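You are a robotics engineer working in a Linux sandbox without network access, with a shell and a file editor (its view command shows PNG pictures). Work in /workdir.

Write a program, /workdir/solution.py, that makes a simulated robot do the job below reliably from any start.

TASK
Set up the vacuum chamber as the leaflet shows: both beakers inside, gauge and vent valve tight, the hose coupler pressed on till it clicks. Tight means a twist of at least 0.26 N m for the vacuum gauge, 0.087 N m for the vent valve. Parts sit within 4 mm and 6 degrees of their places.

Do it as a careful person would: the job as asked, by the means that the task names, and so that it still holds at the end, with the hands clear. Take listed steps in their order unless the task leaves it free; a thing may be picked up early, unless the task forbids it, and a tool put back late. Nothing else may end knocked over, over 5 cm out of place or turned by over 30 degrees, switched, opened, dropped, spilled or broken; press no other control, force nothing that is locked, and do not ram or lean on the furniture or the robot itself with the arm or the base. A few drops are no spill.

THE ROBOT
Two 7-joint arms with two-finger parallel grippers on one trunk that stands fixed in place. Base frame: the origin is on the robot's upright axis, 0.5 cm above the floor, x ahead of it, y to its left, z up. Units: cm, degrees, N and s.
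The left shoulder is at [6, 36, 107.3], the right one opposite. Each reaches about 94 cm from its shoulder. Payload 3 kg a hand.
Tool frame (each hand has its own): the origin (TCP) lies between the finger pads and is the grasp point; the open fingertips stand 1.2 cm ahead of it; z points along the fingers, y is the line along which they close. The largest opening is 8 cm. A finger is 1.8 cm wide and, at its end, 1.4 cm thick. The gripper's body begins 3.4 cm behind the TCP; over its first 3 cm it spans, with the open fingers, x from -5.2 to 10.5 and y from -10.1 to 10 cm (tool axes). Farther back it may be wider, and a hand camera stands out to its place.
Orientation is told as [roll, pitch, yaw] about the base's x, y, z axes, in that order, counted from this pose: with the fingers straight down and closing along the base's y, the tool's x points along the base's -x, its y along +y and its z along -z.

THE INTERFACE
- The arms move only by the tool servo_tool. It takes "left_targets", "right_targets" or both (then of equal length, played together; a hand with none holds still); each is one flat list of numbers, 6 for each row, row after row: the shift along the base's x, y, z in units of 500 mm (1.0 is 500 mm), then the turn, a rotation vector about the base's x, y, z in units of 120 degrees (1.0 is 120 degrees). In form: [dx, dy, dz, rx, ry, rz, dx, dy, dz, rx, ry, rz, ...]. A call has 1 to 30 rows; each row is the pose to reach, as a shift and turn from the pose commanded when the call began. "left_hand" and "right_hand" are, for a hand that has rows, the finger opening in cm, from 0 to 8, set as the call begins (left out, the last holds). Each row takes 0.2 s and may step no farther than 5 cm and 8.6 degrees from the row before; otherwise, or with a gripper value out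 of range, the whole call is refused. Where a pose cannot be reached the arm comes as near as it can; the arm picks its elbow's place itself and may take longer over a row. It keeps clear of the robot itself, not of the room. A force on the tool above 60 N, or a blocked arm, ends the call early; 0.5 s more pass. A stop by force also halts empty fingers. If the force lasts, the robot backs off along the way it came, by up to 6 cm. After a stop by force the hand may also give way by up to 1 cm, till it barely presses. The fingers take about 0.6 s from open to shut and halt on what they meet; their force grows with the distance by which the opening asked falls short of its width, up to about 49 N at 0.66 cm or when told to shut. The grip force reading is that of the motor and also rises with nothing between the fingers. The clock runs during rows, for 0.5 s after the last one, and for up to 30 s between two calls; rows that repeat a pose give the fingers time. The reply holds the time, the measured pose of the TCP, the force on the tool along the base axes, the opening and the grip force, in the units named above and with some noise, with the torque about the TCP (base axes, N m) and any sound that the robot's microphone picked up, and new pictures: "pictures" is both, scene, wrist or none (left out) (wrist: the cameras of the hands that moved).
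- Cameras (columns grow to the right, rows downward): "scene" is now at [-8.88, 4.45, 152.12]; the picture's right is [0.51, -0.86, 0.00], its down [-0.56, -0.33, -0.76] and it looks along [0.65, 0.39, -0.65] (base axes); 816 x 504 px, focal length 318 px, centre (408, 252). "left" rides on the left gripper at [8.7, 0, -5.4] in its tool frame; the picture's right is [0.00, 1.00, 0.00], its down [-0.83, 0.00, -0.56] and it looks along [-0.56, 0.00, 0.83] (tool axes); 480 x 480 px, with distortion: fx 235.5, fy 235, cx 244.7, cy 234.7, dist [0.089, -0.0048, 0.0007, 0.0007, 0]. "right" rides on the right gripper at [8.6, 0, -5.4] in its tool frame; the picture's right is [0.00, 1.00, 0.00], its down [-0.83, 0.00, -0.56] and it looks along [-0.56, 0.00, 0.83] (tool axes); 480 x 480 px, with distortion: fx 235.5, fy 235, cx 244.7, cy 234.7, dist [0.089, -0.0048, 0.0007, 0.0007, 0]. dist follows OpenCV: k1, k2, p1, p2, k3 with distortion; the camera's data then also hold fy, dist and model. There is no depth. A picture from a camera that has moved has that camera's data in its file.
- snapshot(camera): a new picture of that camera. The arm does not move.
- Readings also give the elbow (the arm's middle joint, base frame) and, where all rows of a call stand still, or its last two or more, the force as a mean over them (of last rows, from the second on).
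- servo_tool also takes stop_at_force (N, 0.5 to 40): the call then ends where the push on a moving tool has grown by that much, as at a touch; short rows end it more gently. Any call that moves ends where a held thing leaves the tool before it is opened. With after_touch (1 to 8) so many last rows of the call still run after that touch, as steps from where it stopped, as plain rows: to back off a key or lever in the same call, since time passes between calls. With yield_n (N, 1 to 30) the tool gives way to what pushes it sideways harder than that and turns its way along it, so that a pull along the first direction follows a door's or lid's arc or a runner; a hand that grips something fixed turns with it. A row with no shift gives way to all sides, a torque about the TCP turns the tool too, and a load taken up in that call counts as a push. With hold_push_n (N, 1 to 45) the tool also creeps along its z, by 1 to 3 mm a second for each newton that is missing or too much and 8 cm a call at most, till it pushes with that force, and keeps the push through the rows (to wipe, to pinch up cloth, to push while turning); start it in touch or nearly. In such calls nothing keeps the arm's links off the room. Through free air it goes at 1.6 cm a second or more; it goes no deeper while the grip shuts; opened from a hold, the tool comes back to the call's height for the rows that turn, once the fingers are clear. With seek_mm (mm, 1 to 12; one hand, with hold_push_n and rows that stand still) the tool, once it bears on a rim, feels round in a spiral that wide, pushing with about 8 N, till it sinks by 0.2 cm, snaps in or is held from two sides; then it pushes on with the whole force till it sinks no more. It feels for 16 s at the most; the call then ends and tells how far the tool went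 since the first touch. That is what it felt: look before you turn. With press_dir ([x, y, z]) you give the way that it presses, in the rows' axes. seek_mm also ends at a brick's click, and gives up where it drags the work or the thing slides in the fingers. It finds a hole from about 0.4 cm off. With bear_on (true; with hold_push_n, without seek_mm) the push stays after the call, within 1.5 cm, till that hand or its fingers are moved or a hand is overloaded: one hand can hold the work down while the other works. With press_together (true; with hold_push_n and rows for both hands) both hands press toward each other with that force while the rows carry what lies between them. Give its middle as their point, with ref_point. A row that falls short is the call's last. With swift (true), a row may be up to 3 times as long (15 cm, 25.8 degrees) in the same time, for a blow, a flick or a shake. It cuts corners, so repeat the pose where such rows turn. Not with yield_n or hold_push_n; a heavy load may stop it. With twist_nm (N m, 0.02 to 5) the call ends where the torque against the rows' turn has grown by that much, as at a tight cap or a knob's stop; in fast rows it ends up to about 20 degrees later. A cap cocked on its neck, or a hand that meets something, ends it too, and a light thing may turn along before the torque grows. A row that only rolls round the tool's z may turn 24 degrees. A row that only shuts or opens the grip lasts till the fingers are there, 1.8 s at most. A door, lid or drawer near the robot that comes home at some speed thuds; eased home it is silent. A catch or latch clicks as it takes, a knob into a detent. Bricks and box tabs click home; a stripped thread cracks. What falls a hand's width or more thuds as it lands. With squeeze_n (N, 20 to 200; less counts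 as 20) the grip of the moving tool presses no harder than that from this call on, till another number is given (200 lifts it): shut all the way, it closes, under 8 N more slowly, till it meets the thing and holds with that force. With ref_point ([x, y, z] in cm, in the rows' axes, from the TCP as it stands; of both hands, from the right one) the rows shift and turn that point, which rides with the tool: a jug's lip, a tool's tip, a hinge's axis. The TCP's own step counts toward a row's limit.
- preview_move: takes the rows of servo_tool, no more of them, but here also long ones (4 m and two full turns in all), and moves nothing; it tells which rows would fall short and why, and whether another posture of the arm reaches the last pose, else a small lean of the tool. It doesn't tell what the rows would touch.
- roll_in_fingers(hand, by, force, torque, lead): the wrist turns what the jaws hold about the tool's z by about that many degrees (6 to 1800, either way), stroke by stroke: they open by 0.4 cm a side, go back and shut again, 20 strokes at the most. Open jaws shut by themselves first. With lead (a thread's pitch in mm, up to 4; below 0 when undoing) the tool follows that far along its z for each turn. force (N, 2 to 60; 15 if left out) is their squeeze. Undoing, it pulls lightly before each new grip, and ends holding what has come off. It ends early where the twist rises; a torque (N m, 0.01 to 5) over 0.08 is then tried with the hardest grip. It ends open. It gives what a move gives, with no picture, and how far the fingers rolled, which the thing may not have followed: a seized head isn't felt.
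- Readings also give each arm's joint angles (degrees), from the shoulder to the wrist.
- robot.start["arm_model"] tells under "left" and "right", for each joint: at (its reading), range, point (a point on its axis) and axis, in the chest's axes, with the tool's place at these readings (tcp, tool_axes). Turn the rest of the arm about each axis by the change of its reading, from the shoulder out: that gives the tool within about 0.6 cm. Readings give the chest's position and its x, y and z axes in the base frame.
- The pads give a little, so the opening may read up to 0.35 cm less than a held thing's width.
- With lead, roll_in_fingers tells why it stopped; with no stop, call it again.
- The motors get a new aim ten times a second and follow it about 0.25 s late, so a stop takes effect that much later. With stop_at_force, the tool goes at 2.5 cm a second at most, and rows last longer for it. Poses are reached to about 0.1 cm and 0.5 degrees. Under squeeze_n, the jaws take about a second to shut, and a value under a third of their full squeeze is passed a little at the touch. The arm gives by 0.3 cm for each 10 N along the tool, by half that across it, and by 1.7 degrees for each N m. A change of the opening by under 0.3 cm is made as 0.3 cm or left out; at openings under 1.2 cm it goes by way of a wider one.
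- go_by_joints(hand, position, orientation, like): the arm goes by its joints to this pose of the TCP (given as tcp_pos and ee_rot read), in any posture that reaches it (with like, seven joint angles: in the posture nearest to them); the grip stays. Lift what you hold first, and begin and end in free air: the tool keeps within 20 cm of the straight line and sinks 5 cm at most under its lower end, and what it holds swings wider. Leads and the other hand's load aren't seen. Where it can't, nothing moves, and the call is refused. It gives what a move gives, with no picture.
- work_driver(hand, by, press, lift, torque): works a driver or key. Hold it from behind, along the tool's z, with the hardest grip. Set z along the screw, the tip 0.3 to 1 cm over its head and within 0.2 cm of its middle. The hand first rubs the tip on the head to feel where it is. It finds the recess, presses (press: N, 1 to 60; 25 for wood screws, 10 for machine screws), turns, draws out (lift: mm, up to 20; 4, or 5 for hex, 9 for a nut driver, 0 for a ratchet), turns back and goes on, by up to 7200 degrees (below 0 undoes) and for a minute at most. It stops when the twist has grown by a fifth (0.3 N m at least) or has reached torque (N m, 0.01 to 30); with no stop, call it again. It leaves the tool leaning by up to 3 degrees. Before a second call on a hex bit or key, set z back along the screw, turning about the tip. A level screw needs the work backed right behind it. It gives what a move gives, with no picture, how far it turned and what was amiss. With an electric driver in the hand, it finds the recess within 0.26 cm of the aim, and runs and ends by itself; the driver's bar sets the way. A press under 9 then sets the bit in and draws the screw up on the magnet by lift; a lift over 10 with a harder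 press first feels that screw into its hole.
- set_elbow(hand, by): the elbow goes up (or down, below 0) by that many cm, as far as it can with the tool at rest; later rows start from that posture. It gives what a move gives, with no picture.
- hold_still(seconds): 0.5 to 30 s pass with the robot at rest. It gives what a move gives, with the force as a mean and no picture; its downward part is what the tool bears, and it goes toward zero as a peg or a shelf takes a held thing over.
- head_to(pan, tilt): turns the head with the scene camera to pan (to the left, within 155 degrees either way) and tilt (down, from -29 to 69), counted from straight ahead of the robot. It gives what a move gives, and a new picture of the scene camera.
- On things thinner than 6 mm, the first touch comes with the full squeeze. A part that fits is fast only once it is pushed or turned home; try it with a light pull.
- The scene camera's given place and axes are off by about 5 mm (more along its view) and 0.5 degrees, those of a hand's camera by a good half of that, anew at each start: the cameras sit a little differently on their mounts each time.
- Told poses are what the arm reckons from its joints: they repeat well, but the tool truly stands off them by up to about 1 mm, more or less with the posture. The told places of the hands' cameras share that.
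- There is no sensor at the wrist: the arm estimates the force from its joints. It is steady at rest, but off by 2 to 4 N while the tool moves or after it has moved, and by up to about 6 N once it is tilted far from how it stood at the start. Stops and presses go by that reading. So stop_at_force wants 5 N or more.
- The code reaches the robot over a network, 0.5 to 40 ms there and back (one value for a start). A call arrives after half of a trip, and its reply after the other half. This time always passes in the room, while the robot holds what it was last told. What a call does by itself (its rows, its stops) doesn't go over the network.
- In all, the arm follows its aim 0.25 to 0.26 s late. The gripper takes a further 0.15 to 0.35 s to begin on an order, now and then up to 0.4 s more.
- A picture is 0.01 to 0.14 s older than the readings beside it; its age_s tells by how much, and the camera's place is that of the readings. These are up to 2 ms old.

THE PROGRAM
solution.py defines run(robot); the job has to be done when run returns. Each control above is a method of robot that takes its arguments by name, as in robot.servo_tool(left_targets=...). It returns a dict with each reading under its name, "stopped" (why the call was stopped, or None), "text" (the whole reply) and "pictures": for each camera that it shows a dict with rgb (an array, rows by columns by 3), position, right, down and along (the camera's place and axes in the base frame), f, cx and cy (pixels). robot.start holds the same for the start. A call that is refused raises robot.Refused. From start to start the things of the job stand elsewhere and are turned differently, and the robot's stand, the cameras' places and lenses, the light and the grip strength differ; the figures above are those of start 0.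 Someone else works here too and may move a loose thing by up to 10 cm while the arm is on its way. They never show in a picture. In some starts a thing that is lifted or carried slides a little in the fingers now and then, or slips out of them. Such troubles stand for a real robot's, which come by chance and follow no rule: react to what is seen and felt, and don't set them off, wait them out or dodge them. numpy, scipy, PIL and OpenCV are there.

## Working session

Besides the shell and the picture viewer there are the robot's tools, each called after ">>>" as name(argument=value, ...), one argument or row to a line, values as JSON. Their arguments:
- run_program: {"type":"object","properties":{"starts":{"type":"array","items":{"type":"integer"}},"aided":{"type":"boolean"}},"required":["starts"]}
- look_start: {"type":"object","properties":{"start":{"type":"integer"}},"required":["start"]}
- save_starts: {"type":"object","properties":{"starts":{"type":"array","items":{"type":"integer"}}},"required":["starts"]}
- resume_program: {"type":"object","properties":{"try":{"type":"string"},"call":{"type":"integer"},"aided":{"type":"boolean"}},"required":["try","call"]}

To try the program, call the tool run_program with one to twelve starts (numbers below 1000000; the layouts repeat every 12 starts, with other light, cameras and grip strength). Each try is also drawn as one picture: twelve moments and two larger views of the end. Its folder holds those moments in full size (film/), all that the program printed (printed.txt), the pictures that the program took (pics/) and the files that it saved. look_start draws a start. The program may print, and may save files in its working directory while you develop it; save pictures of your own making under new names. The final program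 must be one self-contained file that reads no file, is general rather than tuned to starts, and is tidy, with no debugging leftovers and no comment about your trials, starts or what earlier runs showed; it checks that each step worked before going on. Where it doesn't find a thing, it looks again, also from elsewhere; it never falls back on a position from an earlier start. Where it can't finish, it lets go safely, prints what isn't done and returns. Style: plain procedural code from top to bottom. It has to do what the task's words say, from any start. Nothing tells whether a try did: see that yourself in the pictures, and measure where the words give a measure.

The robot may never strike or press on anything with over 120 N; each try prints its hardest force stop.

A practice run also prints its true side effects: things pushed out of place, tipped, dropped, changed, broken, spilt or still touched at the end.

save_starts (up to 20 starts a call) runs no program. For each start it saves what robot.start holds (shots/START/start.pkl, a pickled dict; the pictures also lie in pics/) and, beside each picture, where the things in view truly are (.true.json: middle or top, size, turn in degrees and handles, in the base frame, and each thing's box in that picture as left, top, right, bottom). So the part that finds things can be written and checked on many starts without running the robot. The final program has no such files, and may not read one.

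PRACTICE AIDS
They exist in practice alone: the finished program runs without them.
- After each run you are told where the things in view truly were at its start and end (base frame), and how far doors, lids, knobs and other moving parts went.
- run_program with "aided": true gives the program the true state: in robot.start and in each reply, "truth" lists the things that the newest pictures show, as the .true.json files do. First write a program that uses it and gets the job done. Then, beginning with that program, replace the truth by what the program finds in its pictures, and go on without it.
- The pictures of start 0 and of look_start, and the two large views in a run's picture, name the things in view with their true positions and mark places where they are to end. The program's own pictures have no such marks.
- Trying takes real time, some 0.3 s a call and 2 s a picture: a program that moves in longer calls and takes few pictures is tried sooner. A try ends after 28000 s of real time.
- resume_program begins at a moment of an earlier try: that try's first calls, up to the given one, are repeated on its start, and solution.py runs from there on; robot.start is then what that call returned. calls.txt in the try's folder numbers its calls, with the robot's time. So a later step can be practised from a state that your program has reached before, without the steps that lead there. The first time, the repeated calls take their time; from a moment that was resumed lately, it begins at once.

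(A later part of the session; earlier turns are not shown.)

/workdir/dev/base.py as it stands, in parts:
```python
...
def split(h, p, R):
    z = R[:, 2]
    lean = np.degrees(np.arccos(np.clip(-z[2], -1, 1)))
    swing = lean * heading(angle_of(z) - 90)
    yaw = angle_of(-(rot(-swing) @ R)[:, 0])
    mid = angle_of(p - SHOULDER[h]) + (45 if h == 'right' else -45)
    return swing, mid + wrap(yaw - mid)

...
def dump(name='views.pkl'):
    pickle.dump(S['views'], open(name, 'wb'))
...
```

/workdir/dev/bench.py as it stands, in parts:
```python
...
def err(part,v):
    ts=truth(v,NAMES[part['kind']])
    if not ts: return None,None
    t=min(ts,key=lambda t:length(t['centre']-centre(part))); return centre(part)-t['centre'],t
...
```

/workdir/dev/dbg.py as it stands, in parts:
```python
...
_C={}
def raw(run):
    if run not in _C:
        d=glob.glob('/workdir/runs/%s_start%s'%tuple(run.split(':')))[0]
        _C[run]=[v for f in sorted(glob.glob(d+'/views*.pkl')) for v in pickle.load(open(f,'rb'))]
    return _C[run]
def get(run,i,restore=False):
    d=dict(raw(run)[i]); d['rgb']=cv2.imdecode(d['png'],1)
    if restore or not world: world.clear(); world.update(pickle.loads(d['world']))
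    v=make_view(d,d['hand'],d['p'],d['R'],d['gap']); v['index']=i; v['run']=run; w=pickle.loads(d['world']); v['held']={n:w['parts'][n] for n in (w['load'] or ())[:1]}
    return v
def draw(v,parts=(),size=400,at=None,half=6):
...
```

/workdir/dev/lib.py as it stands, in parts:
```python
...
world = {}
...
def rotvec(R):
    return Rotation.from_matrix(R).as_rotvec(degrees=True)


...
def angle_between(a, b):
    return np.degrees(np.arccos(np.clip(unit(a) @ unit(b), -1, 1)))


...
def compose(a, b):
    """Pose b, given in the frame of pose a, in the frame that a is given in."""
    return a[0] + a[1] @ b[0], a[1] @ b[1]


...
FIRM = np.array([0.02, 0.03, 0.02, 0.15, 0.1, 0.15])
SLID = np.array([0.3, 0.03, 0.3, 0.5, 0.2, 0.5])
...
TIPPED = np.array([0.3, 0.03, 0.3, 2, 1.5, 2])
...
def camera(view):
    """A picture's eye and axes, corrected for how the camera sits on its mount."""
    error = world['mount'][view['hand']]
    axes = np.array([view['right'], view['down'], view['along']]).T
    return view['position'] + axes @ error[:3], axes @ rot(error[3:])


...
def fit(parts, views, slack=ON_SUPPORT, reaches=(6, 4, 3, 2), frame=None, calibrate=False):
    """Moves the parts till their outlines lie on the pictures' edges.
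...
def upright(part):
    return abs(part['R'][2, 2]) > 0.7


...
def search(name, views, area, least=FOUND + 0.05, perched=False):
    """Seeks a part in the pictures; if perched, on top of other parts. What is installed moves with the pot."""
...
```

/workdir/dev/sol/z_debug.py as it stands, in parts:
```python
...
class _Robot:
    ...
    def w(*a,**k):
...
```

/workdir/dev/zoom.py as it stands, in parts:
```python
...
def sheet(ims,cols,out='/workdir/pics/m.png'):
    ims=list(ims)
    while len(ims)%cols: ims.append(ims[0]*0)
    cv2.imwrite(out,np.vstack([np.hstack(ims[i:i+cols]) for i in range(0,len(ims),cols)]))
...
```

```bash
cd /workdir/dev && ./lg 023 95 | sed -n '/place_part valve/,$p' | cut -c1-190 | head -30; echo; ./lg 023 90 | sed -n '/place_part valve/,$p' | cut -c1-190 | head -70
```

```text
 423 980 place_part valve
 428 991 refit -> True v[92, 93] valve c[58.62 -29.12 76.29] y-137 t90.0 m83 | err [0.12 -0.12 -0.01] y-48.0 t90
 428 991 seated -> False [array([-5. , -56.05, -12.08])]
 428 991 first_in_reach -> None of 0
 428 991 put_aside valve
 428 991 first_in_reach -> right valve w3.0 o5.2 [57.52 -27.94 76.29] yaw -47 lean 0 => [61.57 -0.75 76.28] yaw 60 lean 0 cost 2.1/5.3 of 12
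 431 1005 refit -> True v[92, 93, 94] valve c[58.63 -29.13 76.3] y-137 t89.9 m82 | err [0.13 -0.13 0.] y-48.0 t90
 433 1011 take -> gap 2.86 hold [-3.99 -0.01 -0.03] [-69.21 68.99 -69.42]
 435 1012 ! stopped in row 11 (right hand): the held thing left the tool; the comm ['heard: thud'] [57.97, -25.09, 99.78] F [0.7, -1.2, 0.3] Tz 0.18
 435 1015 put_aside RAISED the valve slipped out of the fingers
 435 1015 place_part RAISED the valve slipped out of the fingers
 435 1015 recover None
 436 1015 ! ['heard: thud, thud'] [57.97, -25.09, 99.77] F [0.6, -1.0, 0.4] Tz 0.18
 437 1018 place_part valve
 442 1031 refit -> False v[95, 96] valve c[59.25 -26.03 76.27] y-126 t90.0 m82 | err [46.75 -45.03 70.57] y173.0 t74
 442 1031 search -> False valve c[59.25 -26.03 76.27] y-126 t90.0 m82 | err [46.75 -45.03 70.57] y173.0 t74
 446 1040 search -> False valve c[59.25 -26.03 76.27] y-126 t90.0 m82 | err [46.75 -45.03 70.57] y173.0 t74
 446 1040 Traceback (most recent call last):
 File "solution.py", line 1718, in run
 try: _run(_Robot(robot))
 ~~~~^^^^^^^^^^^^^^^
 File "solution.py", line 1628, in run
 attempts(fit_fitting if name in TIGHT else place_part, name)
 ~~~~~~~~^^^^^^^^^^^^^^^^^^^^^^^^^^^^^^^^^^^^^^^^^^^^^^^^^^^^
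 File "solution.py", line 1345, in attempts
 if step(*arguments):
 ~~~~^^^^^^^^^^^^
 File "solution.py", line 1616, in fit_fitting
 return (world['turned'][name] or place_part(name)) and screw_in(name)
 ~~~~~~~~~~^^^^^^

 375 846 place_part valve
 380 859 refit -> True v[83, 84] valve c[55.87 -29.56 75.62] y143 t90.0 m91 | err [-0.03 -0.06 0.12] y-126.0 t90
 380 859 seated -> False [array([-12.37, -48.17, -12.11])]
 380 859 first_in_reach -> right valve w3.0 o5.2 [56.81 -28.27 75.88] yaw 53 lean 35 => [66.59 16.8 91.72] yaw -30 lean 55 cost 2.0/4.3 of 1
 383 870 refit -> True v[83, 84, 85] valve c[55.87 -29.54 75.62] y143 t90.0 m85 | err [-0.03 -0.04 0.12] y-126.0 t90
 385 875 take -> gap 2.91 hold [3.15 0.02 2.53] [-93.91 -94.24 49.08]
 388 881 ! stopped in row 4 (right hand): the held thing left the tool; the comma ['heard: thud, thud'] [60.95, -4.06, 104.23] F [-1.1, -1.1, -0.8] Tz 0.02
 388 882 place_part RAISED the valve slipped out of the fingers
 388 882 recover None
 390 886 place_part valve
 395 897 refit -> False v[86, 87] valve c[60.22 -4.74 76.3] y88 t43.9 m85 | err [-13.08 9.96 -0.1] y-14.0 t180
 395 897 search -> True valve c[73.34 -14.73 76.52] y90 t180.0 m68 | err [0.04 -0.03 0.12] y-14.0 t180
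 399 904 refit -> True v[88, 89] valve c[73.35 -14.7 76.52] y89 t180.0 m75 | err [0.05 0. 0.12] y-14.0 t180
 399 904 seated -> False [array([6.53, -31.36, -8.81])]
 399 904 first_in_reach -> None of 0
 399 904 put_aside valve
 399 904 first_in_reach -> right valve w3.0 o5.2 [73.35 -14.7 75.85] yaw 149 lean 45 => [60. -4. 75.85] yaw -60 lean 45 cost 4.2/7.7 of 8
 403 922 refit -> True v[88, 89, 90] valve c[73.32 -14.71 76.52] y89 t180.0 m66 | err [0.02 -0.01 0.12] y-14.0 t180
 405 928 take -> gap 2.86 hold [2.18 -0.02 -2.22] [46.59 -26.95 -112.78]
 412 952 measure_load -> v91 hold [2.2 0.05 -2.48] [46.09 -25.34 -112.79] valve c[60.1 -4.16 79.22] y-120 t178.7 m50 | err [0.1 -0.06 0.32] y136.0 t180
 416 955 ! stopped in row 16 (right hand): the force on the tool changed by as mu [59.91, -3.84, 75.84] F [-1.9, -1.3, 0.1] Tz -0.19
 417 959 touch_down -> 0.24 off [-0.02 0.04] F [-2.8 0.1 5.1] 
 419 963 put_aside -> True
 419 963 place_part -> False
 419 963 place_part valve
 425 978 refit -> True v[92, 93] valve c[59.89 -3.93 76.52] y-120 t180.0 m68 | err [-0.01 -0.03 0.12] y136.0 t180
 425 978 search -> False valve c[59.89 -3.93 76.52] y-120 t180.0 m68 | err [-0.01 -0.03 0.12] y136.0 t180
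 425 978 seated -> False [array([-6.94, -20.6 , -8.81])]
 425 978 first_in_reach -> None of 0
 425 978 put_aside valve
 425 978 first_in_reach -> left valve w3.0 o5.2 [59.89 -3.93 75.86] yaw -120 lean 45 => [70. 42. 75.85] yaw -90 lean 44 cost 4.0/5.9 of 7
 428 991 refit -> True v[92, 93, 94] valve c[59.92 -4. 76.52] y-120 t180.0 m66 | err [0.02 -0.1 0.12] y136.0 t180
 430 998 take -> gap 2.86 hold [2.19 -0. -2.19] [68.94 -0.19 -166.11]
 436 1015 measure_load -> v95 hold [1.7 0.01 -1.79] [68.95 -0.21 -166.11] valve c[70. 41.97 78.36] y-89 t179.8 m47 | err [0. -0.23 0.06] y165.0 t179
 439 1017 ! stopped in row 20 (left hand): the force on the tool changed by as muc [70.08, 42.04, 76.46] F [1.0, 0.1, -0.4] Tz 0.07
 440 1023 touch_down -> 0.00 off [-0. -0.05] F [-0.3 0.3 4.6] 
 442 1026 put_aside -> True
 442 1026 place_part -> False
 442 1026 place_part valve
 447 1038 refit -> True v[96, 97] valve c[69.97 42.13 76.52] y-89 t180.0 m76 | err [-0.03 0.03 0.12] y165.0 t180
 447 1038 seated -> False [array([3.15, 25.46, -8.81])]
 447 1038 first_in_reach -> None of 0
 447 1038 put_aside valve
 447 1038 first_in_reach -> left valve w3.0 o5.2 [69.97 42.13 75.86] yaw -59 lean 45 => [70. 42. 75.85] yaw -89 lean 44 cost 4.0/5.1 of 12
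 451 1053 refit -> True v[96, 97, 98] valve c[70.02 42.11 76.52] y-89 t180.0 m69 | err [0.02 0.01 0.12] y165.0 t180
 453 1060 take -> gap 2.86 hold [2.14 -0. -2.21] [58.01 -15.52 -140.16]
 458 1076 measure_load -> v99 hold [2.16 0.01 -2.37] [58.03 -15.41 -140.13] valve c[70.03 41.85 79.14] y-119 t179.8 m44 | err [0.03 -0.15 0.14] y135.0 t180
 461 1077 ! stopped in row 20 (left hand): the force on the tool changed by as muc [70.04, 42.11, 75.85] F [2.0, -0.4, 0.5] Tz 0.2
 462 1082 touch_down -> 0.13 off [0.03 -0.05] F [0.9 -0.4 5.3] 
 464 1086 put_aside -> True
 464 1086 place_part -> False
 464 1086 place_part valve
 470 1098 refit -> True v[100, 101] valve c[70.01 42.07 76.52] y-119 t180.0 m73 | err [0.01 -0.03 0.12] y135.0 t180
 470 1098 search -> False valve c[70.01 42.07 76.52] y-119 t180.0 m73 | err [0.01 -0.03 0.12] y135.0 t180
 470 1098 seated -> False [array([3.19, 25.41, -8.81])]
 470 1098 first_in_reach -> None of 0
 470 1098 put_aside valve
 470 1098 first_in_reach -> left valve w3.0 o5.2 [70.01 42.07 75.86] yaw -59 lean 45 => [70. 42. 75.85] yaw -89 lean 44 cost 4.0/5.1 of 12
 474 1114 refit -> True v[100, 101, 102] valve c[70.07 42.06 76.52] y-119 t180.0 m73 | err [0.07 -0.04 0.12] y135.0 t180
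 476 1120 take -> gap 2.86 hold [2.11 -0.02 -2.18] [46.6 -27.08 -112.77]
 481 1136 measure_load -> v103 hold [2.11 -0. -2.18] [46.6 -27.08 -112.77] valve c[70.08 42.02 78.99] y-149 t179.9 m44 | err [0.08 -0.08 0.09] y105.0 t180
 484 1138 ! stopped in row 20 (left hand): the force on the tool changed by as muc [70.07, 42.0, 75.86] F [2.5, -0.2, 2.0] Tz 0.21
 485 1144 touch_down -> -0.02 off [0.04 -0.07] F [2.3 0.3 5.9] 
 487 1148 put_aside -> True
 487 1148 place_part -> False
 487 1148 place_part valve
 493 1159 refit -> True v[104, 105] valve c[69.96 42. 76.52] y-149 t180.0 m69 | err [-0.04 0. 0.12] y105.0 t180
 493 1159 search -> False valve c[69.96 42. 76.52] y-149 t180.0 m69 | err [-0.04 0. 0.12] y105.0 t180
 493 1159 seated -> False [array([3.14, 25.34, -8.81])]
 493 1159 first_in_reach -> None of 0
```

```bash
cd /workdir/dev && ./lg 023 77 | sed -n '/place_part coupler/,$p' | cut -c1-190 | grep -v "seated\|recover\|place_part coupler"| head -40
```

```text
 495 1121 refit -> True v[87, 88] coupler c[66.04 -41.68 78.08] y-95 t0.0 m83 | err [0.04 0.12 -0.02] y-96.0 t0
 495 1121 first_in_reach -> right coupler w2.1 o4.3 [65.44 -41.62 79.48] yaw 154 lean 0 => [66.53 5.51 92.17] yaw 123 lean 0 cost 1.1/2.1 of 12
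 499 1137 refit -> True v[87, 88, 89] coupler c[66.02 -41.72 78.06] y-94 t0.0 m74 | err [0.02 0.08 -0.04] y-96.0 t0
 501 1142 take -> gap 2.09 hold [-0.03 0.01 3.39] [147.26 103.03 -0.16]
 503 1143 ! stopped in row 4 (right hand): the held thing left the tool; the comma [65.42, -41.68, 90.13] F [0.6, -0.4, -0.2] Tz -0.09
 503 1145 place_part RAISED the coupler slipped out of the fingers
 509 1158 refit -> False v[90, 91] coupler c[66. -41.72 76.08] y-94 t0.0 m74 | err [-0.4 -4.82 -0.92] y-20.0 t90
 509 1158 search -> True coupler c[66.76 -35.77 76.08] y-111 t0.0 m52 | err [0.36 1.13 -0.92] y-20.0 t90
 513 1165 refit -> True v[92, 93] coupler c[66.7 -35.83 76.08] y-106 t0.0 m52 | err [0.3 1.07 -0.92] y-20.0 t90
 513 1165 search -> False coupler c[66.7 -35.83 76.08] y-106 t0.0 m52 | err [0.3 1.07 -0.92] y-20.0 t90
 513 1165 first_in_reach -> right coupler w2.1 o4.3 [66.12 -35.65 77.48] yaw 143 lean 0 => [66.53 5.51 92.17] yaw 123 lean 0 cost 4.8/5.7 of 12
 516 1177 take RAISED the coupler has moved
 516 1177 place_part RAISED the coupler has moved
 522 1190 refit -> True v[95, 96] coupler c[66.68 -35.83 76.08] y-105 t0.0 m48 | err [0.28 1.07 -0.92] y-20.0 t90
 522 1190 search -> False coupler c[66.68 -35.83 76.08] y-105 t0.0 m48 | err [0.28 1.07 -0.92] y-20.0 t90
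 522 1190 first_in_reach -> right coupler w2.1 o4.3 [66.1 -35.68 77.48] yaw 144 lean 0 => [66.53 5.51 92.17] yaw 123 lean 0 cost 4.8/5.7 of 10
 526 1206 take RAISED the coupler has moved
 526 1206 place_part RAISED the coupler has moved
 532 1220 refit -> True v[98, 99] coupler c[66.72 -35.82 76.08] y-107 t0.0 m50 | err [0.32 1.08 -0.92] y-20.0 t90
 532 1220 search -> False coupler c[66.72 -35.82 76.08] y-107 t0.0 m50 | err [0.32 1.08 -0.92] y-20.0 t90
 532 1220 first_in_reach -> right coupler w2.1 o4.3 [66.15 -35.64 77.48] yaw 142 lean 0 => [66.53 5.51 92.17] yaw 123 lean 0 cost 4.8/5.7 of 10
 536 1235 take RAISED the coupler has moved
 536 1235 place_part RAISED the coupler has moved
 542 1249 refit -> True v[101, 102] coupler c[66.7 -35.83 76.08] y-105 t0.0 m48 | err [0.3 1.07 -0.92] y-20.0 t90
 542 1249 search -> False coupler c[66.7 -35.83 76.08] y-105 t0.0 m48 | err [0.3 1.07 -0.92] y-20.0 t90
 542 1249 first_in_reach -> right coupler w2.1 o4.3 [66.12 -35.67 77.48] yaw 144 lean 0 => [66.53 5.51 92.17] yaw 123 lean 0 cost 4.8/5.7 of 10
 546 1264 take RAISED the coupler has moved
 546 1264 place_part RAISED the coupler has moved
 552 1278 refit -> True v[104, 105] coupler c[66.73 -35.8 76.08] y-103 t0.0 m48 | err [0.33 1.1 -0.92] y-20.0 t90
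 552 1278 search -> False coupler c[66.73 -35.8 76.08] y-103 t0.0 m48 | err [0.33 1.1 -0.92] y-20.0 t90
 552 1278 first_in_reach -> right coupler w2.1 o4.3 [66.14 -35.65 77.48] yaw 146 lean 0 => [66.53 5.51 92.17] yaw 123 lean 0 cost 4.8/5.7 of 10
 556 1294 take RAISED the coupler has moved
 556 1294 place_part RAISED the coupler has moved
 562 1307 refit -> True v[107, 108] coupler c[66.71 -35.82 76.08] y-107 t0.0 m57 | err [0.31 1.08 -0.92] y-20.0 t90
 562 1307 search -> False coupler c[66.71 -35.82 76.08] y-107 t0.0 m57 | err [0.31 1.08 -0.92] y-20.0 t90
 562 1307 first_in_reach -> right coupler w2.1 o4.3 [66.14 -35.64 77.48] yaw 142 lean 0 => [66.53 5.51 92.17] yaw 123 lean 0 cost 4.8/5.7 of 10
 566 1323 refit -> True v[107, 108, 109] coupler c[66.72 -35.83 76.07] y-109 t0.0 m47 | err [0.32 1.07 -0.93] y-20.0 t90
 567 1323 ! stopped in row 9 (right hand): the force on the tool changed by as muc [66.25, -35.71, 79.34] F [-0.5, 1.1, 2.4] Tz -0.08
 567 1325 take RAISED the fingers met something beside the coupler
 567 1325 place_part RAISED the fingers met something beside the coupler
```

```bash
cd /workdir/dev && cat > slips.py <<'E'
import glob,re,numpy as np,sys
for d in sorted(glob.glob('../runs/0*_start*')):
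    if int(d[8:11])<int(sys.argv[1]): continue
    try: L=open(d+'/log.txt').read().split('\n')
    except: continue
    T=[float(m.group(1)) for l in L for m in [re.search(r'explore -> T ([\d.]+)',l)] if m]
    for i,l in enumerate(L):
        if 'left the tool' in l:
            p=np.array(eval(re.search(r'(\[[-\d., ]+\]) F',l).group(1))); name=re.search(r'the (.*) slipped',L[i+1]); name=name and name.group(1)
            land=None
            for m in L[i+1:i+40]:
                k=re.search(r'%s c\[(.*?)\].*err \[(.*?)\] y\S+ t(\d+)'%name,m)
                if k: land=np.array(k.group(1).split(),float)-np.array(k.group(2).split(),float); t=k.group(3); break
            print(d[8:],name,'at',p[:2].round(),'h %.0f'%(p[2]-T[0]),*(('went %.0f'%np.hypot(*(land-p)[:2]),'z %.1f'%(land[2]-T[0]),'tilt',t) if land is not None else ()))
E
python3 slips.py 14; ./lg 023 90 | sed -n '/place_part valve/,$p' | cut -c1-170 | grep -v "seated\|measure\|touch\|force on" | tail -22 | head -14; python3 - <<'E'
from dbg import *
for r in ('023:95','023:90','023:84','023:93'):
    v=get(r,20,True); e=world['edge']; print(r,cv2.approxPolyDP(e,3,True)[:,0].round().tolist())
E
```

```text
018_start53 None at [74. 27.] h 22
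018_start54 None at [85. 18.] h 18
 586 1360 refit -> True v[122, 123] valve c[58.97 17.83 76.52] y90 t180.0 m67 | err [-0.03 -0.07 0.12] y-151.0 t180
 586 1360 search -> False valve c[58.97 17.83 76.52] y90 t180.0 m67 | err [-0.03 -0.07 0.12] y-151.0 t180
 586 1360 first_in_reach -> None of 0
 586 1360 put_aside valve
 586 1360 first_in_reach -> None of 0
 586 1360 put_aside -> False
 586 1360 make_room valve
 586 1360 make_room RAISED there is no way to take the valve
 586 1360 place_part RAISED there is no way to take the valve
 586 1360 recover None
 588 1364 place_part valve
 592 1371 refit -> True v[124, 125] valve c[58.99 17.83 76.52] y89 t180.0 m61 | err [-0.01 -0.07 0.12] y-151.0 t180
 592 1371 search -> False valve c[58.99 17.83 76.52] y89 t180.0 m61 | err [-0.01 -0.07 0.12] y-151.0 t180
 592 1371 first_in_reach -> None of 0
023:95 [[102.0, 74.0], [102.0, -56.0], [54.0, -57.0], [52.0, 73.0]]
023:90 [[58.0, 67.0], [102.0, 65.0], [102.0, -64.0], [52.0, -62.0]]
023:84 [[50.0, 90.0], [75.0, 90.0], [102.0, 37.0], [101.0, -31.0], [63.0, -38.0], [42.0, 57.0], [42.0, 83.0]]
023:93 [[60.0, 63.0], [102.0, 59.0], [102.0, -70.0], [46.0, -65.0]]Traceback (most recent call last):
  File "/workdir/dev/slips.py", line 9, in <module>
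    p=np.array(eval(re.search(r'(\[[-\d., ]+\]) F',l).group(1))); name=re.search(r'the (.*) slipped',L[i+1]); name=name and name.group(1)
                    ^^^^^^^^^^^^^^^^^^^^^^^^^^^^^^^^^^^^^^^
AttributeError: 'NoneType' object has no attribute 'group'
```

```bash
cd /workdir/dev && sed -i "s/if 'left the tool' in l:/if 'left the tool' in l and '] F' in l:/" slips.py && python3 slips.py 14; ./lg 023 90 | grep -B4 "left the tool" | cut -c1-170 | tail -5
```

```text
018_start53 None at [74. 27.] h 22
018_start54 None at [85. 18.] h 18
018_start54 None at [80. 48.] h 12
018_start54 None at [ 56. -30.] h 12
018_start55 None at [81. 26.] h 22
020_start53 second beaker at [60. 29.] h 10 went 0 z 3.9 tilt 0
020_start62 second beaker at [65. 18.] h 23 went 4 z 5.0 tilt 0
020_start62 second beaker at [70. 30.] h 19 went 16 z 5.0 tilt 0
020_start62 lid at [ 70. -11.] h 5 went 0 z 3.0 tilt 0
020_start66 second beaker at [72. 44.] h 9 went 0 z 4.0 tilt 0
021_start77 carrier at [65. 15.] h 10 went 0 z 4.5 tilt 0
021_start77 coupler at [ 65. -42.] h 15 went 0 z 5.6 tilt 6
021_start79 gauge at [ 70. -53.] h 13 went 5 z 1.1 tilt 90
021_start80 first beaker at [81. 50.] h 21 went 9 z 4.1 tilt 0
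023_start77 coupler at [ 65. -42.] h 16 went 5 z 2.9 tilt 90
023_start85 carrier at [65. 11.] h 10 went 0 z 4.6 tilt 0
023_start85 first beaker at [82. 44.] h 19 went 1 z 4.1 tilt 0
023_start85 gauge at [ 78. -41.] h 4 went 1 z 1.2 tilt 90
023_start90 gauge at [ 62. -36.] h 12 went 2 z 1.0 tilt 90
023_start90 valve at [61. -4.] h 30 went 16 z 2.3 tilt 180
023_start90 valve at [70. 42.] h 19 went 7 z 1.1 tilt 71
023_start94 carrier at [61. 36.] h 24 went 4 z 4.4 tilt 0
023_start95 carrier at [61. 23.] h 16 went 0 z 4.5 tilt 0
023_start95 second beaker at [77. 29.] h 23 went 10 z 5.0 tilt 0
023_start95 valve at [ 58. -25.] h 25 went 63 z -69.1 tilt 74
 516 1220 put_aside valve
 516 1220 first_in_reach -> left valve w3.0 o5.2 [69.94 42.05 75.86] yaw -59 lean 45 => [70. 42. 75.85] yaw -89 lean 44 cost 4.0/5.1 of 12
 520 1236 refit -> True v[108, 109, 110] valve c[70.02 42.04 76.52] y-179 t180.0 m65 | err [0.02 -0.06 0.12] y75.0 t180
 522 1242 take -> gap 2.86 hold [2.17 0.01 -2.15] [23.65 -40.98 -56.62]
 524 1244 ! stopped in row 7 (left hand): the held thing left the tool; the comman ['heard: thud'] [70.01, 42.02, 93.01] F [2.0, -1.7, -0.5] Tz 0.22
```

```bash
cd /workdir/dev && ./lg 023 90 525 584 170 | grep -v "recover\|place_part valve"; python3 - <<'E'
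from dbg import *
ims=[]
for i in (90,91,92,93):
    v=get('023:77',i,True); ims.append(draw(v,[],300,[66.4,-36.9,77],7))
for i in range(116,122):
    v=get('023:90',i,True); ims.append(draw(v,[world['parts']['valve']],300))
sheet(ims,5)
E
```

```text
 531 1258 refit -> False v[111, 112] valve c[70.02 42.03 76.52] y-179 t180.0 m65 | err [-6.18 3.63 1.32] y57.0 t71
 531 1258 search -> True valve c[76.29 38.36 75.28] y-110 t72.0 m90 | err [0.09 -0.04 0.08] y57.0 t71
 535 1265 refit -> True v[113, 114] valve c[76.25 38.37 75.28] y-110 t72.0 m83 | err [0.05 -0.03 0.08] y57.0 t71
 535 1265 seated -> False [array([11.56, 20.9 , -13.19])]
 535 1265 first_in_reach -> left valve w3.0 o5.2 [74.82 38.9 75.78] yaw -20 lean 19 => [66.82 16.67 91.72] yaw 45 lean 51 cost 3.0/3.9 of 1
 538 1278 refit -> True v[113, 114, 115] valve c[76.24 38.37 75.27] y-110 t72.0 m78 | err [0.04 -0.03 0.07] y57.0 t71
 540 1284 take -> gap 2.92 hold [-3.2 0.03 2.49] [-96.23 96.04 -46.63]
 544 1293 measure_load -> v116 hold [-2.96 0.03 3.] [-101.41 101.24 -40.82] valve c[62.78 20.44 102.53] y-44 t7.7 m70 | err [-0.12 -0.06 -0.17] y100.0 t1
 544 1293 refit -> True v[116] lid c[66.48 10.82 87.58] y-93 t0.2 m80 | err [-0.02 0.12 0.08] y-94.0 t0
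 547 1296 measure_load -> v117 hold [-2.96 0.03 3.] [-101.41 101.24 -40.82] valve c[66.8 16.76 98.72] y-44 t0.1 m68 | err [-0.1 -0.04 -0.18] y100.0 t7
 547 1296 refit -> True v[116, 117] lid c[66.49 10.81 87.58] y-93 t0.2 m83 | err [-0.01 0.11 0.08] y-94.0 t0
 551 1301 ! stopped in row 15 (left hand): the force on the tool changed by as muc [66.85, 16.69, 92.38] F [0.7, 0.2, 1.0] Tz 0.27
 552 1306 touch_down -> 0.44 off [-0.02 -0.05] F [-0.6 0.6 5.6] 
 555 1307 ! stopped in row 10 (left hand): the force on the tool changed by as muc [66.8, 16.65, 92.35] F [1.2, 0.4, 1.8] Tz 0.14
 556 1311 touch_down -> 0.41 off [0.02 -0.01] F [0. 0.7 6.7] 
 559 1312 ! stopped in row 10 (left hand): the force on the tool changed by as muc [66.98, 16.8, 92.4] F [1.9, 0.5, 0.6] Tz 0.14
 560 1316 touch_down -> 0.46 off [0.03 0.01] F [0.9 0.7 5.5] 
 563 1318 ! stopped in row 10 (left hand): the force on the tool changed by as muc [66.73, 16.79, 92.4] F [1.9, -1.0, 1.8] Tz -0.03
 564 1321 touch_down -> 0.46 off [-0.03 -0.03] F [0.7 -0.7 6.6] 
 567 1323 ! stopped in row 11 (left hand): the force on the tool changed by as muc [66.93, 16.66, 92.41] F [2.0, -1.2, 1.2] Tz 0.08
 568 1326 touch_down -> 0.47 off [-0.03 0.01] F [0.4 -0.6 6.1] 
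 571 1328 ! stopped in row 14 (left hand): the force on the tool changed by as muc [66.68, 16.6, 91.78] F [0.7, -1.6, 1.7] Tz 0.24
 572 1333 touch_down -> -0.17 off [-0.03 0.04] F [-0.7 -1. 6.1] 
 572 1333 insert -> True off [-0.2 -0.13 -0.17] valve c[66.67 16.66 89.95] y-45 t0.1 m68 | err [-0.13 -0.04 -0.15] y99.0 t7
 573 1333 ! ['heard: thud'] [66.68, 16.6, 91.78] F [0.6, -0.9, 1.1] Tz 0.24
 578 1344 refit -> False v[118, 119] valve c[66.67 16.66 89.95] y-45 t0.1 m68 | err [7.67 -1.24 13.55] y-151.0 t180
 578 1344 search -> True valve c[58.94 17.87 76.52] y90 t180.0 m65 | err [-0.06 -0.03 0.12] y-151.0 t180
 582 1353 refit -> True v[120, 121] valve c[58.97 17.85 76.52] y90 t180.0 m56 | err [-0.03 -0.05 0.12] y-151.0 t180
 582 1353 search -> False valve c[58.97 17.85 76.52] y90 t180.0 m56 | err [-0.03 -0.05 0.12] y-151.0 t180
 582 1353 refit -> True v[120, 121] lid c[66.49 10.77 87.58] y-93 t0.1 m91 | err [-0.01 -0.03 0.08] y-94.0 t0
 582 1353 seated -> False [array([-7.9 , 1.09, -8.8])]
 582 1353 place_part -> False
```

View /workdir/pics/m.png

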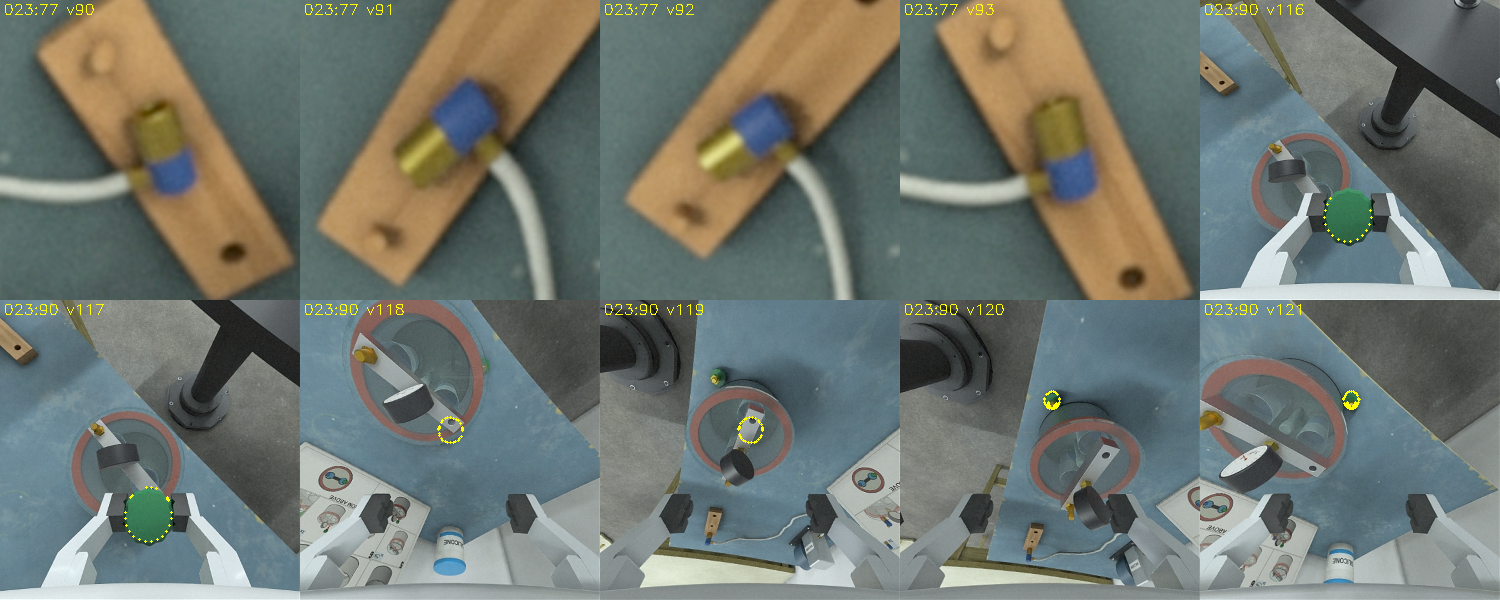

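```bash
cd /workdir/dev && cat bench.py | head -20; cat > vb.py <<'E'
from bench import *
import dbg
kind=sys.argv[1]; out=[]
for d in sorted(glob.glob('../runs/02[0-9]_start*')):
    run=d[8:11]+':'+d.split('start')[1]; prev=None
    for i in range(14,len(raw(run))):
        r=raw(run)[i]; w=pickle.loads(r['world']); load=w['load'] and w['load'][0]
        if load in ('valve','gauge','coupler'):
            if load!=prev: hold=w['load'][1]
            out.append((run,i,load,hold,r))
        prev=load
    dbg._C.clear()
pickle.dump(out,open('held.pkl','wb')); print(len(out))
E
python3 vb.py valve; cat > vb2.py <<'E'
from bench import *
import dbg
H=pickle.load(open('held.pkl','rb'))
def load(run,i,name,hold,r):
    dbg._C[run]={i:r}; v=get(run,i,True); part=world['parts'][name]; part['p'],part['R']=compose((r['p'],r['R']),hold); world['load']=name,hold; v['held']={}
    return v,part
if __name__=='__main__':
  ims=[]
  for run,i,name,hold,r in H:
    if name!='valve': continue
    v,part=load(run,i,name,hold,r); e,t=err(part,r)
    if not upright(part) or part['R'][2,2]<0: continue
    tool=(v['p'],v['R']); res=[]
    for sl in (FIRM,SLID,TIPPED*[1,1,1,1,5,1]):
        tr=dict(part); fit([tr],[v],sl,(12,8,5,3,2) if sl is not FIRM else (4,3,2),tool); res.append('m%d e%s r%s'%(100*tr['match'],err(tr,r)[0]@r['R'],(rotvec(tr['R']@part['R'].T)@r['R']).round()))
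    if i%2: print(run,i,'slant %d'%angle_between(camera(v)[0]-part['p']-4*Z,Z),'t',t['tilt'],e@r['R'],*res)
    if len(ims)<7 and i%2 or (run,i)==('023:90',116): ims.append(draw(v,[dict(part,p=part['p']-e)],400,part['p']+4*Z,3))
  sheet(ims,4)
E
python3 vb2.py
```

```text
from dbg import *
import re,dbg
from collections import defaultdict
NAMES={'pot':'vacuum pot','carrier':'cup carrier','beaker':'silicone beaker','gasket':'rim gasket','lid':'chamber lid','gauge':'vacuum gauge','valve':'vent valve','coupler':'hose coupler','holder':'fittings holder'}
CEN={'pot':5.25,'carrier':4.5,'beaker':4,'gasket':.8,'lid':3,'gauge':3.65,'valve':2.4,'coupler':2,'holder':1.8}
def centre(part): return part['p']+part['R']@(CEN[part['kind']]*Z+(.6*Y if part['kind']=='coupler' else 0))
def err(part,v):
    ts=truth(v,NAMES[part['kind']])
    if not ts: return None,None
    t=min(ts,key=lambda t:length(t['centre']-centre(part))); return centre(part)-t['centre'],t
def refits(run):
    seen=set()
    for l in open(glob.glob('/workdir/runs/%s_start%s'%tuple(run.split(':')))[0]+'/log.txt'):
        m=re.search(r'refit -> (\w+) v(\[.*?\]) ([a-z ]+) c\[',l)
        if m and len(eval(m[2]))<3 and (m[2],m[3]) not in seen: seen.add((m[2],m[3])); yield eval(m[2]),m[3]
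def bench(runs):
    rng=np.random.default_rng(0); P=defaultdict(list); N=defaultdict(list)
    for run in runs:
        for idx,name in refits(run):
            get(run,idx[-1],True); views=[get(run,i) for i in idx]; part=world['parts'][name]
281
020:53 81 slant 114 t 1 [-0.02 -0.02 -0.07] m65 e[-0.02 -0.   -0.07] r[-0.  0.  0.] m78 e[-0.18  0.    0.08] r[-0. -0.  0.] m80 e[-0.19  0.01  0.09] r[-1. -0.  0.]
020:62 121 slant 113 t 0 [-0.01 -0.   -0.09] m65 e[ 0.   -0.   -0.08] r[ 0.  0. -0.] m73 e[ 0.06 -0.01 -0.06] r[-0.  0.  0.] m73 e[ 0.06 -0.01 -0.06] r[0. 0. 0.]
020:63 81 slant 111 t 0 [ 0.07 -0.1   0.01] m26 e[ 0.06 -0.08  0.01] r[-0. -0.  0.] m45 e[ 0.01 -0.07  0.  ] r[-0. -0.  0.] m71 e[-0.06 -0.04  0.11] r[-1. -4.  1.]
020:64 77 slant 113 t 0 [-0.03 -0.05 -0.08] m66 e[-0.03 -0.06 -0.08] r[ 0. -0. -0.] m82 e[-0.2  -0.06  0.07] r[ 0. -0. -0.] m82 e[-0.2  -0.07  0.07] r[ 1. -2. -0.]
020:65 77 slant 112 t 0 [ 0.01 -0.03  0.01] m57 e[ 0.01 -0.01  0.  ] r[-0. -0.  0.] m73 e[-0.11 -0.01  0.04] r[-0. -0.  0.] m75 e[-0.12 -0.01  0.05] r[-0. -1.  0.]
020:66 87 slant 112 t 0 [ 0.07  0.02 -0.01] m48 e[ 0.07  0.03 -0.01] r[-0.  0.  0.] m82 e[-0.05  0.03 -0.01] r[-0. -0.  0.] m82 e[-0.04  0.04 -0.  ] r[-0. -1.  0.]
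020:68 77 slant 112 t 1 [ 0.01  0.14 -0.03] m46 e[ 0.01  0.13 -0.03] r[ 0. -0. -0.] m57 e[-0.06  0.12  0.04] r[ 0. -0. -0.] m67 e[-0.06  0.11  0.04] r[ 1. -1. -1.]
020:69 83 slant 110 t 0 [-0.03 -0.05  0.13] m82 e[-0.02 -0.05  0.13] r[-0. -0.  0.] m82 e[-0.05 -0.05  0.18] r[-0. -0.  0.] m82 e[-0.06 -0.05  0.18] r[-0. -1.  0.]
020:70 81 slant 112 t 0 [0.16 0.   0.07] m51 e[0.16 0.01 0.07] r[-0.  0.  0.] m78 e[-0.11  0.01  0.17] r[-0. -0. -0.] m78 e[-0.11  0.01  0.18] r[-0. -1. -0.]
020:71 111 slant 101 t 0 [-0.03  0.01 -0.06] m40 e[-0.04  0.03 -0.06] r[-0. -0.  0.] m49 e[ 0.01  0.04 -0.2 ] r[-0.  0.  0.] m57 e[-0.09  0.08 -0.14] r[-1.  1.  1.]
021:72 77 slant 112 t 0 [ 0.07 -0.01 -0.  ] m52 e[ 0.07  0.03 -0.01] r[-0.  0.  0.] m64 e[ 0.31  0.03 -0.13] r[-0.  0.  0.] m64 e[ 0.29  0.04 -0.12] r[-1.  1.  1.]
021:73 77 slant 112 t 0 [ 0.05 -0.06 -0.1 ] m63 e[ 0.05 -0.05 -0.1 ] r[-0. -0.  0.] m76 e[-0.01 -0.05 -0.01] r[-0. -0.  0.] m76 e[-0.02 -0.04  0.  ] r[-0. -1.  0.]
021:74 77 slant 113 t 0 [ 0.02  0.05 -0.11] m80 e[ 0.02  0.03 -0.11] r[ 0. -0. -0.] m80 e[-0.01  0.03 -0.08] r[ 0. -0. -0.] m82 e[-0.    0.03 -0.08] r[ 0. -0. -0.]
021:75 91 slant 111 t 0 [ 0.01 -0.02 -0.04] m59 e[ 0.01 -0.02 -0.04] r[ 0. -0. -0.] m70 e[-0.08 -0.02  0.09] r[ 0. -0. -0.] m78 e[-0.1  -0.04  0.1 ] r[ 0. -3. -0.]
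021:76 83 slant 109 t 1 [0.08 0.06 0.17] m72 e[0.08 0.09 0.17] r[-0. -0.  0.] m72 e[0.01 0.1  0.18] r[-0. -0.  0.] m79 e[0.01 0.1  0.18] r[-1. -0.  1.]
021:77 81 slant 110 t 0 [-0.01 -0.04 -0.02] m57 e[-0.01 -0.02 -0.02] r[-0.  0.  0.] m69 e[-0.09 -0.02  0.14] r[-0. -0.  0.] m69 e[-0.1  -0.02  0.14] r[-0. -2.  0.]
021:78 81 slant 112 t 2 [-0.05 -0.01  0.09] m73 e[-0.05 -0.03  0.08] r[ 0.  0. -0.] m73 e[-0.04 -0.04  0.05] r[ 0.  0. -0.] m73 e[-0.04 -0.04  0.04] r[ 0.  1. -0.]
021:79 91 slant 111 t 0 [ 0.05 -0.01 -0.07] m69 e[ 0.06 -0.01 -0.07] r[-0. -0.  0.] m71 e[ 0.14 -0.01 -0.08] r[-0. -0.  0.] m80 e[ 0.12 -0.01 -0.06] r[-0. -2.  0.]
021:80 91 slant 113 t 0 [-0.03 -0.01 -0.08] m65 e[-0.02 -0.   -0.07] r[-0.  0.  0.] m79 e[-0.05 -0.    0.02] r[-0. -0.  0.] m82 e[-0.06 -0.    0.04] r[-0. -2.  0.]
021:81 85 slant 110 t 0 [-0.13  0.    0.04] m81 e[-0.13  0.01  0.04] r[-0. -0.  0.] m81 e[-0.18  0.01  0.09] r[-0. -0.  0.] m82 e[-0.18  0.01  0.09] r[-0. -0.  0.]
021:82 81 slant 108 t 1 [-0.    0.03 -0.01] m58 e[ 0.    0.03 -0.  ] r[ 0. -0. -0.] m54 e[ 0.05  0.04 -0.01] r[-0. -0.  0.] m66 e[0.03 0.03 0.01] r[ 0. -3. -0.]
021:83 81 slant 111 t 0 [ 0.08 -0.03 -0.02] m75 e[ 0.08 -0.02 -0.02] r[-0. -0. -0.] m82 e[ 0.03 -0.02  0.04] r[-0. -0.  0.] m82 e[ 0.03 -0.02  0.05] r[-0. -1.  0.]
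023:77 79 slant 110 t 0 [ 0.06 -0.03 -0.06] m63 e[ 0.06 -0.04 -0.06] r[ 0. -0. -0.] m80 e[-0.1  -0.04  0.05] r[ 0. -0. -0.] m80 e[-0.11 -0.04  0.06] r[ 0. -2. -0.]
023:84 73 slant 112 t 0 [0.06 0.04 0.01] m63 e[0.06 0.04 0.02] r[-0. -0.  0.] m69 e[-0.03  0.04  0.07] r[ 0. -0. -0.] m78 e[-0.05  0.04  0.08] r[-0. -2.  0.]
023:85 85 slant 114 t 0 [0.07 0.07 0.01] m82 e[ 0.05  0.06 -0.  ] r[ 0. -0. -0.] m82 e[ 0.04  0.06 -0.01] r[ 0. -0. -0.] m82 e[ 0.03  0.06 -0.01] r[ 0. -0. -0.]
023:86 77 slant 110 t 0 [0.08 0.06 0.01] m56 e[0.08 0.06 0.01] r[-0. -0.  0.] m80 e[-0.07  0.06  0.09] r[-0. -0.  0.] m80 e[-0.08  0.05  0.1 ] r[ 0. -1. -0.]
023:87 81 slant 111 t 0 [-0.06 -0.09  0.04] m51 e[-0.07 -0.05  0.03] r[-0.  0.  0.] m68 e[-0.15 -0.05  0.05] r[-0. -0.  0.] m71 e[-0.15 -0.05  0.04] r[-1. -0.  1.]
023:88 81 slant 112 t 0 [ 0.08 -0.08  0.02] m71 e[ 0.08 -0.05  0.01] r[-0. -0.  0.] m71 e[ 0.02 -0.05  0.04] r[-0.  0.  0.] m71 e[ 0.01 -0.04  0.06] r[-1.  0.  0.]
023:90 117 slant 16 t 7 [-0.07  0.04 -0.07] m50 e[-0.07  0.04 -0.07] r[ 0. -0.  0.] m41 e[-0.08  0.04 -0.06] r[ 0. -0.  0.] m50 e[-0.07  0.04 -0.07] r[0. 0. 0.]
023:91 81 slant 110 t 0 [ 0.08 -0.03 -0.02] m68 e[ 0.08 -0.01 -0.01] r[-0. -0.  0.] m69 e[ 0.04 -0.01  0.05] r[-0. -0.  0.] m71 e[ 0.04 -0.01  0.06] r[-0. -1.  0.]
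023:92 77 slant 110 t 0 [-0.06 -0.02 -0.09] m57 e[-0.05 -0.01 -0.08] r[-0. -0.  0.] m70 e[ 0.02 -0.01 -0.08] r[-0. -0.  0.] m75 e[ 0.02  0.   -0.08] r[-0. -1.  1.]
023:93 83 slant 110 t 0 [ 0.03  0.03 -0.14] m74 e[ 0.03  0.05 -0.14] r[-0.  0.  0.] m82 e[-0.06  0.06 -0.05] r[-0. -0.  0.] m82 e[-0.06  0.06 -0.05] r[-1. -0.  0.]
023:94 81 slant 113 t 2 [-0.02 -0.03 -0.  ] m64 e[-0.02 -0.02 -0.  ] r[-0. -0.  0.] m52 e[ 0.54 -0.02 -0.21] r[-0.  0.  0.] m48 e[ 0.05 -0.01  0.  ] r[-0.  0.  0.]
```

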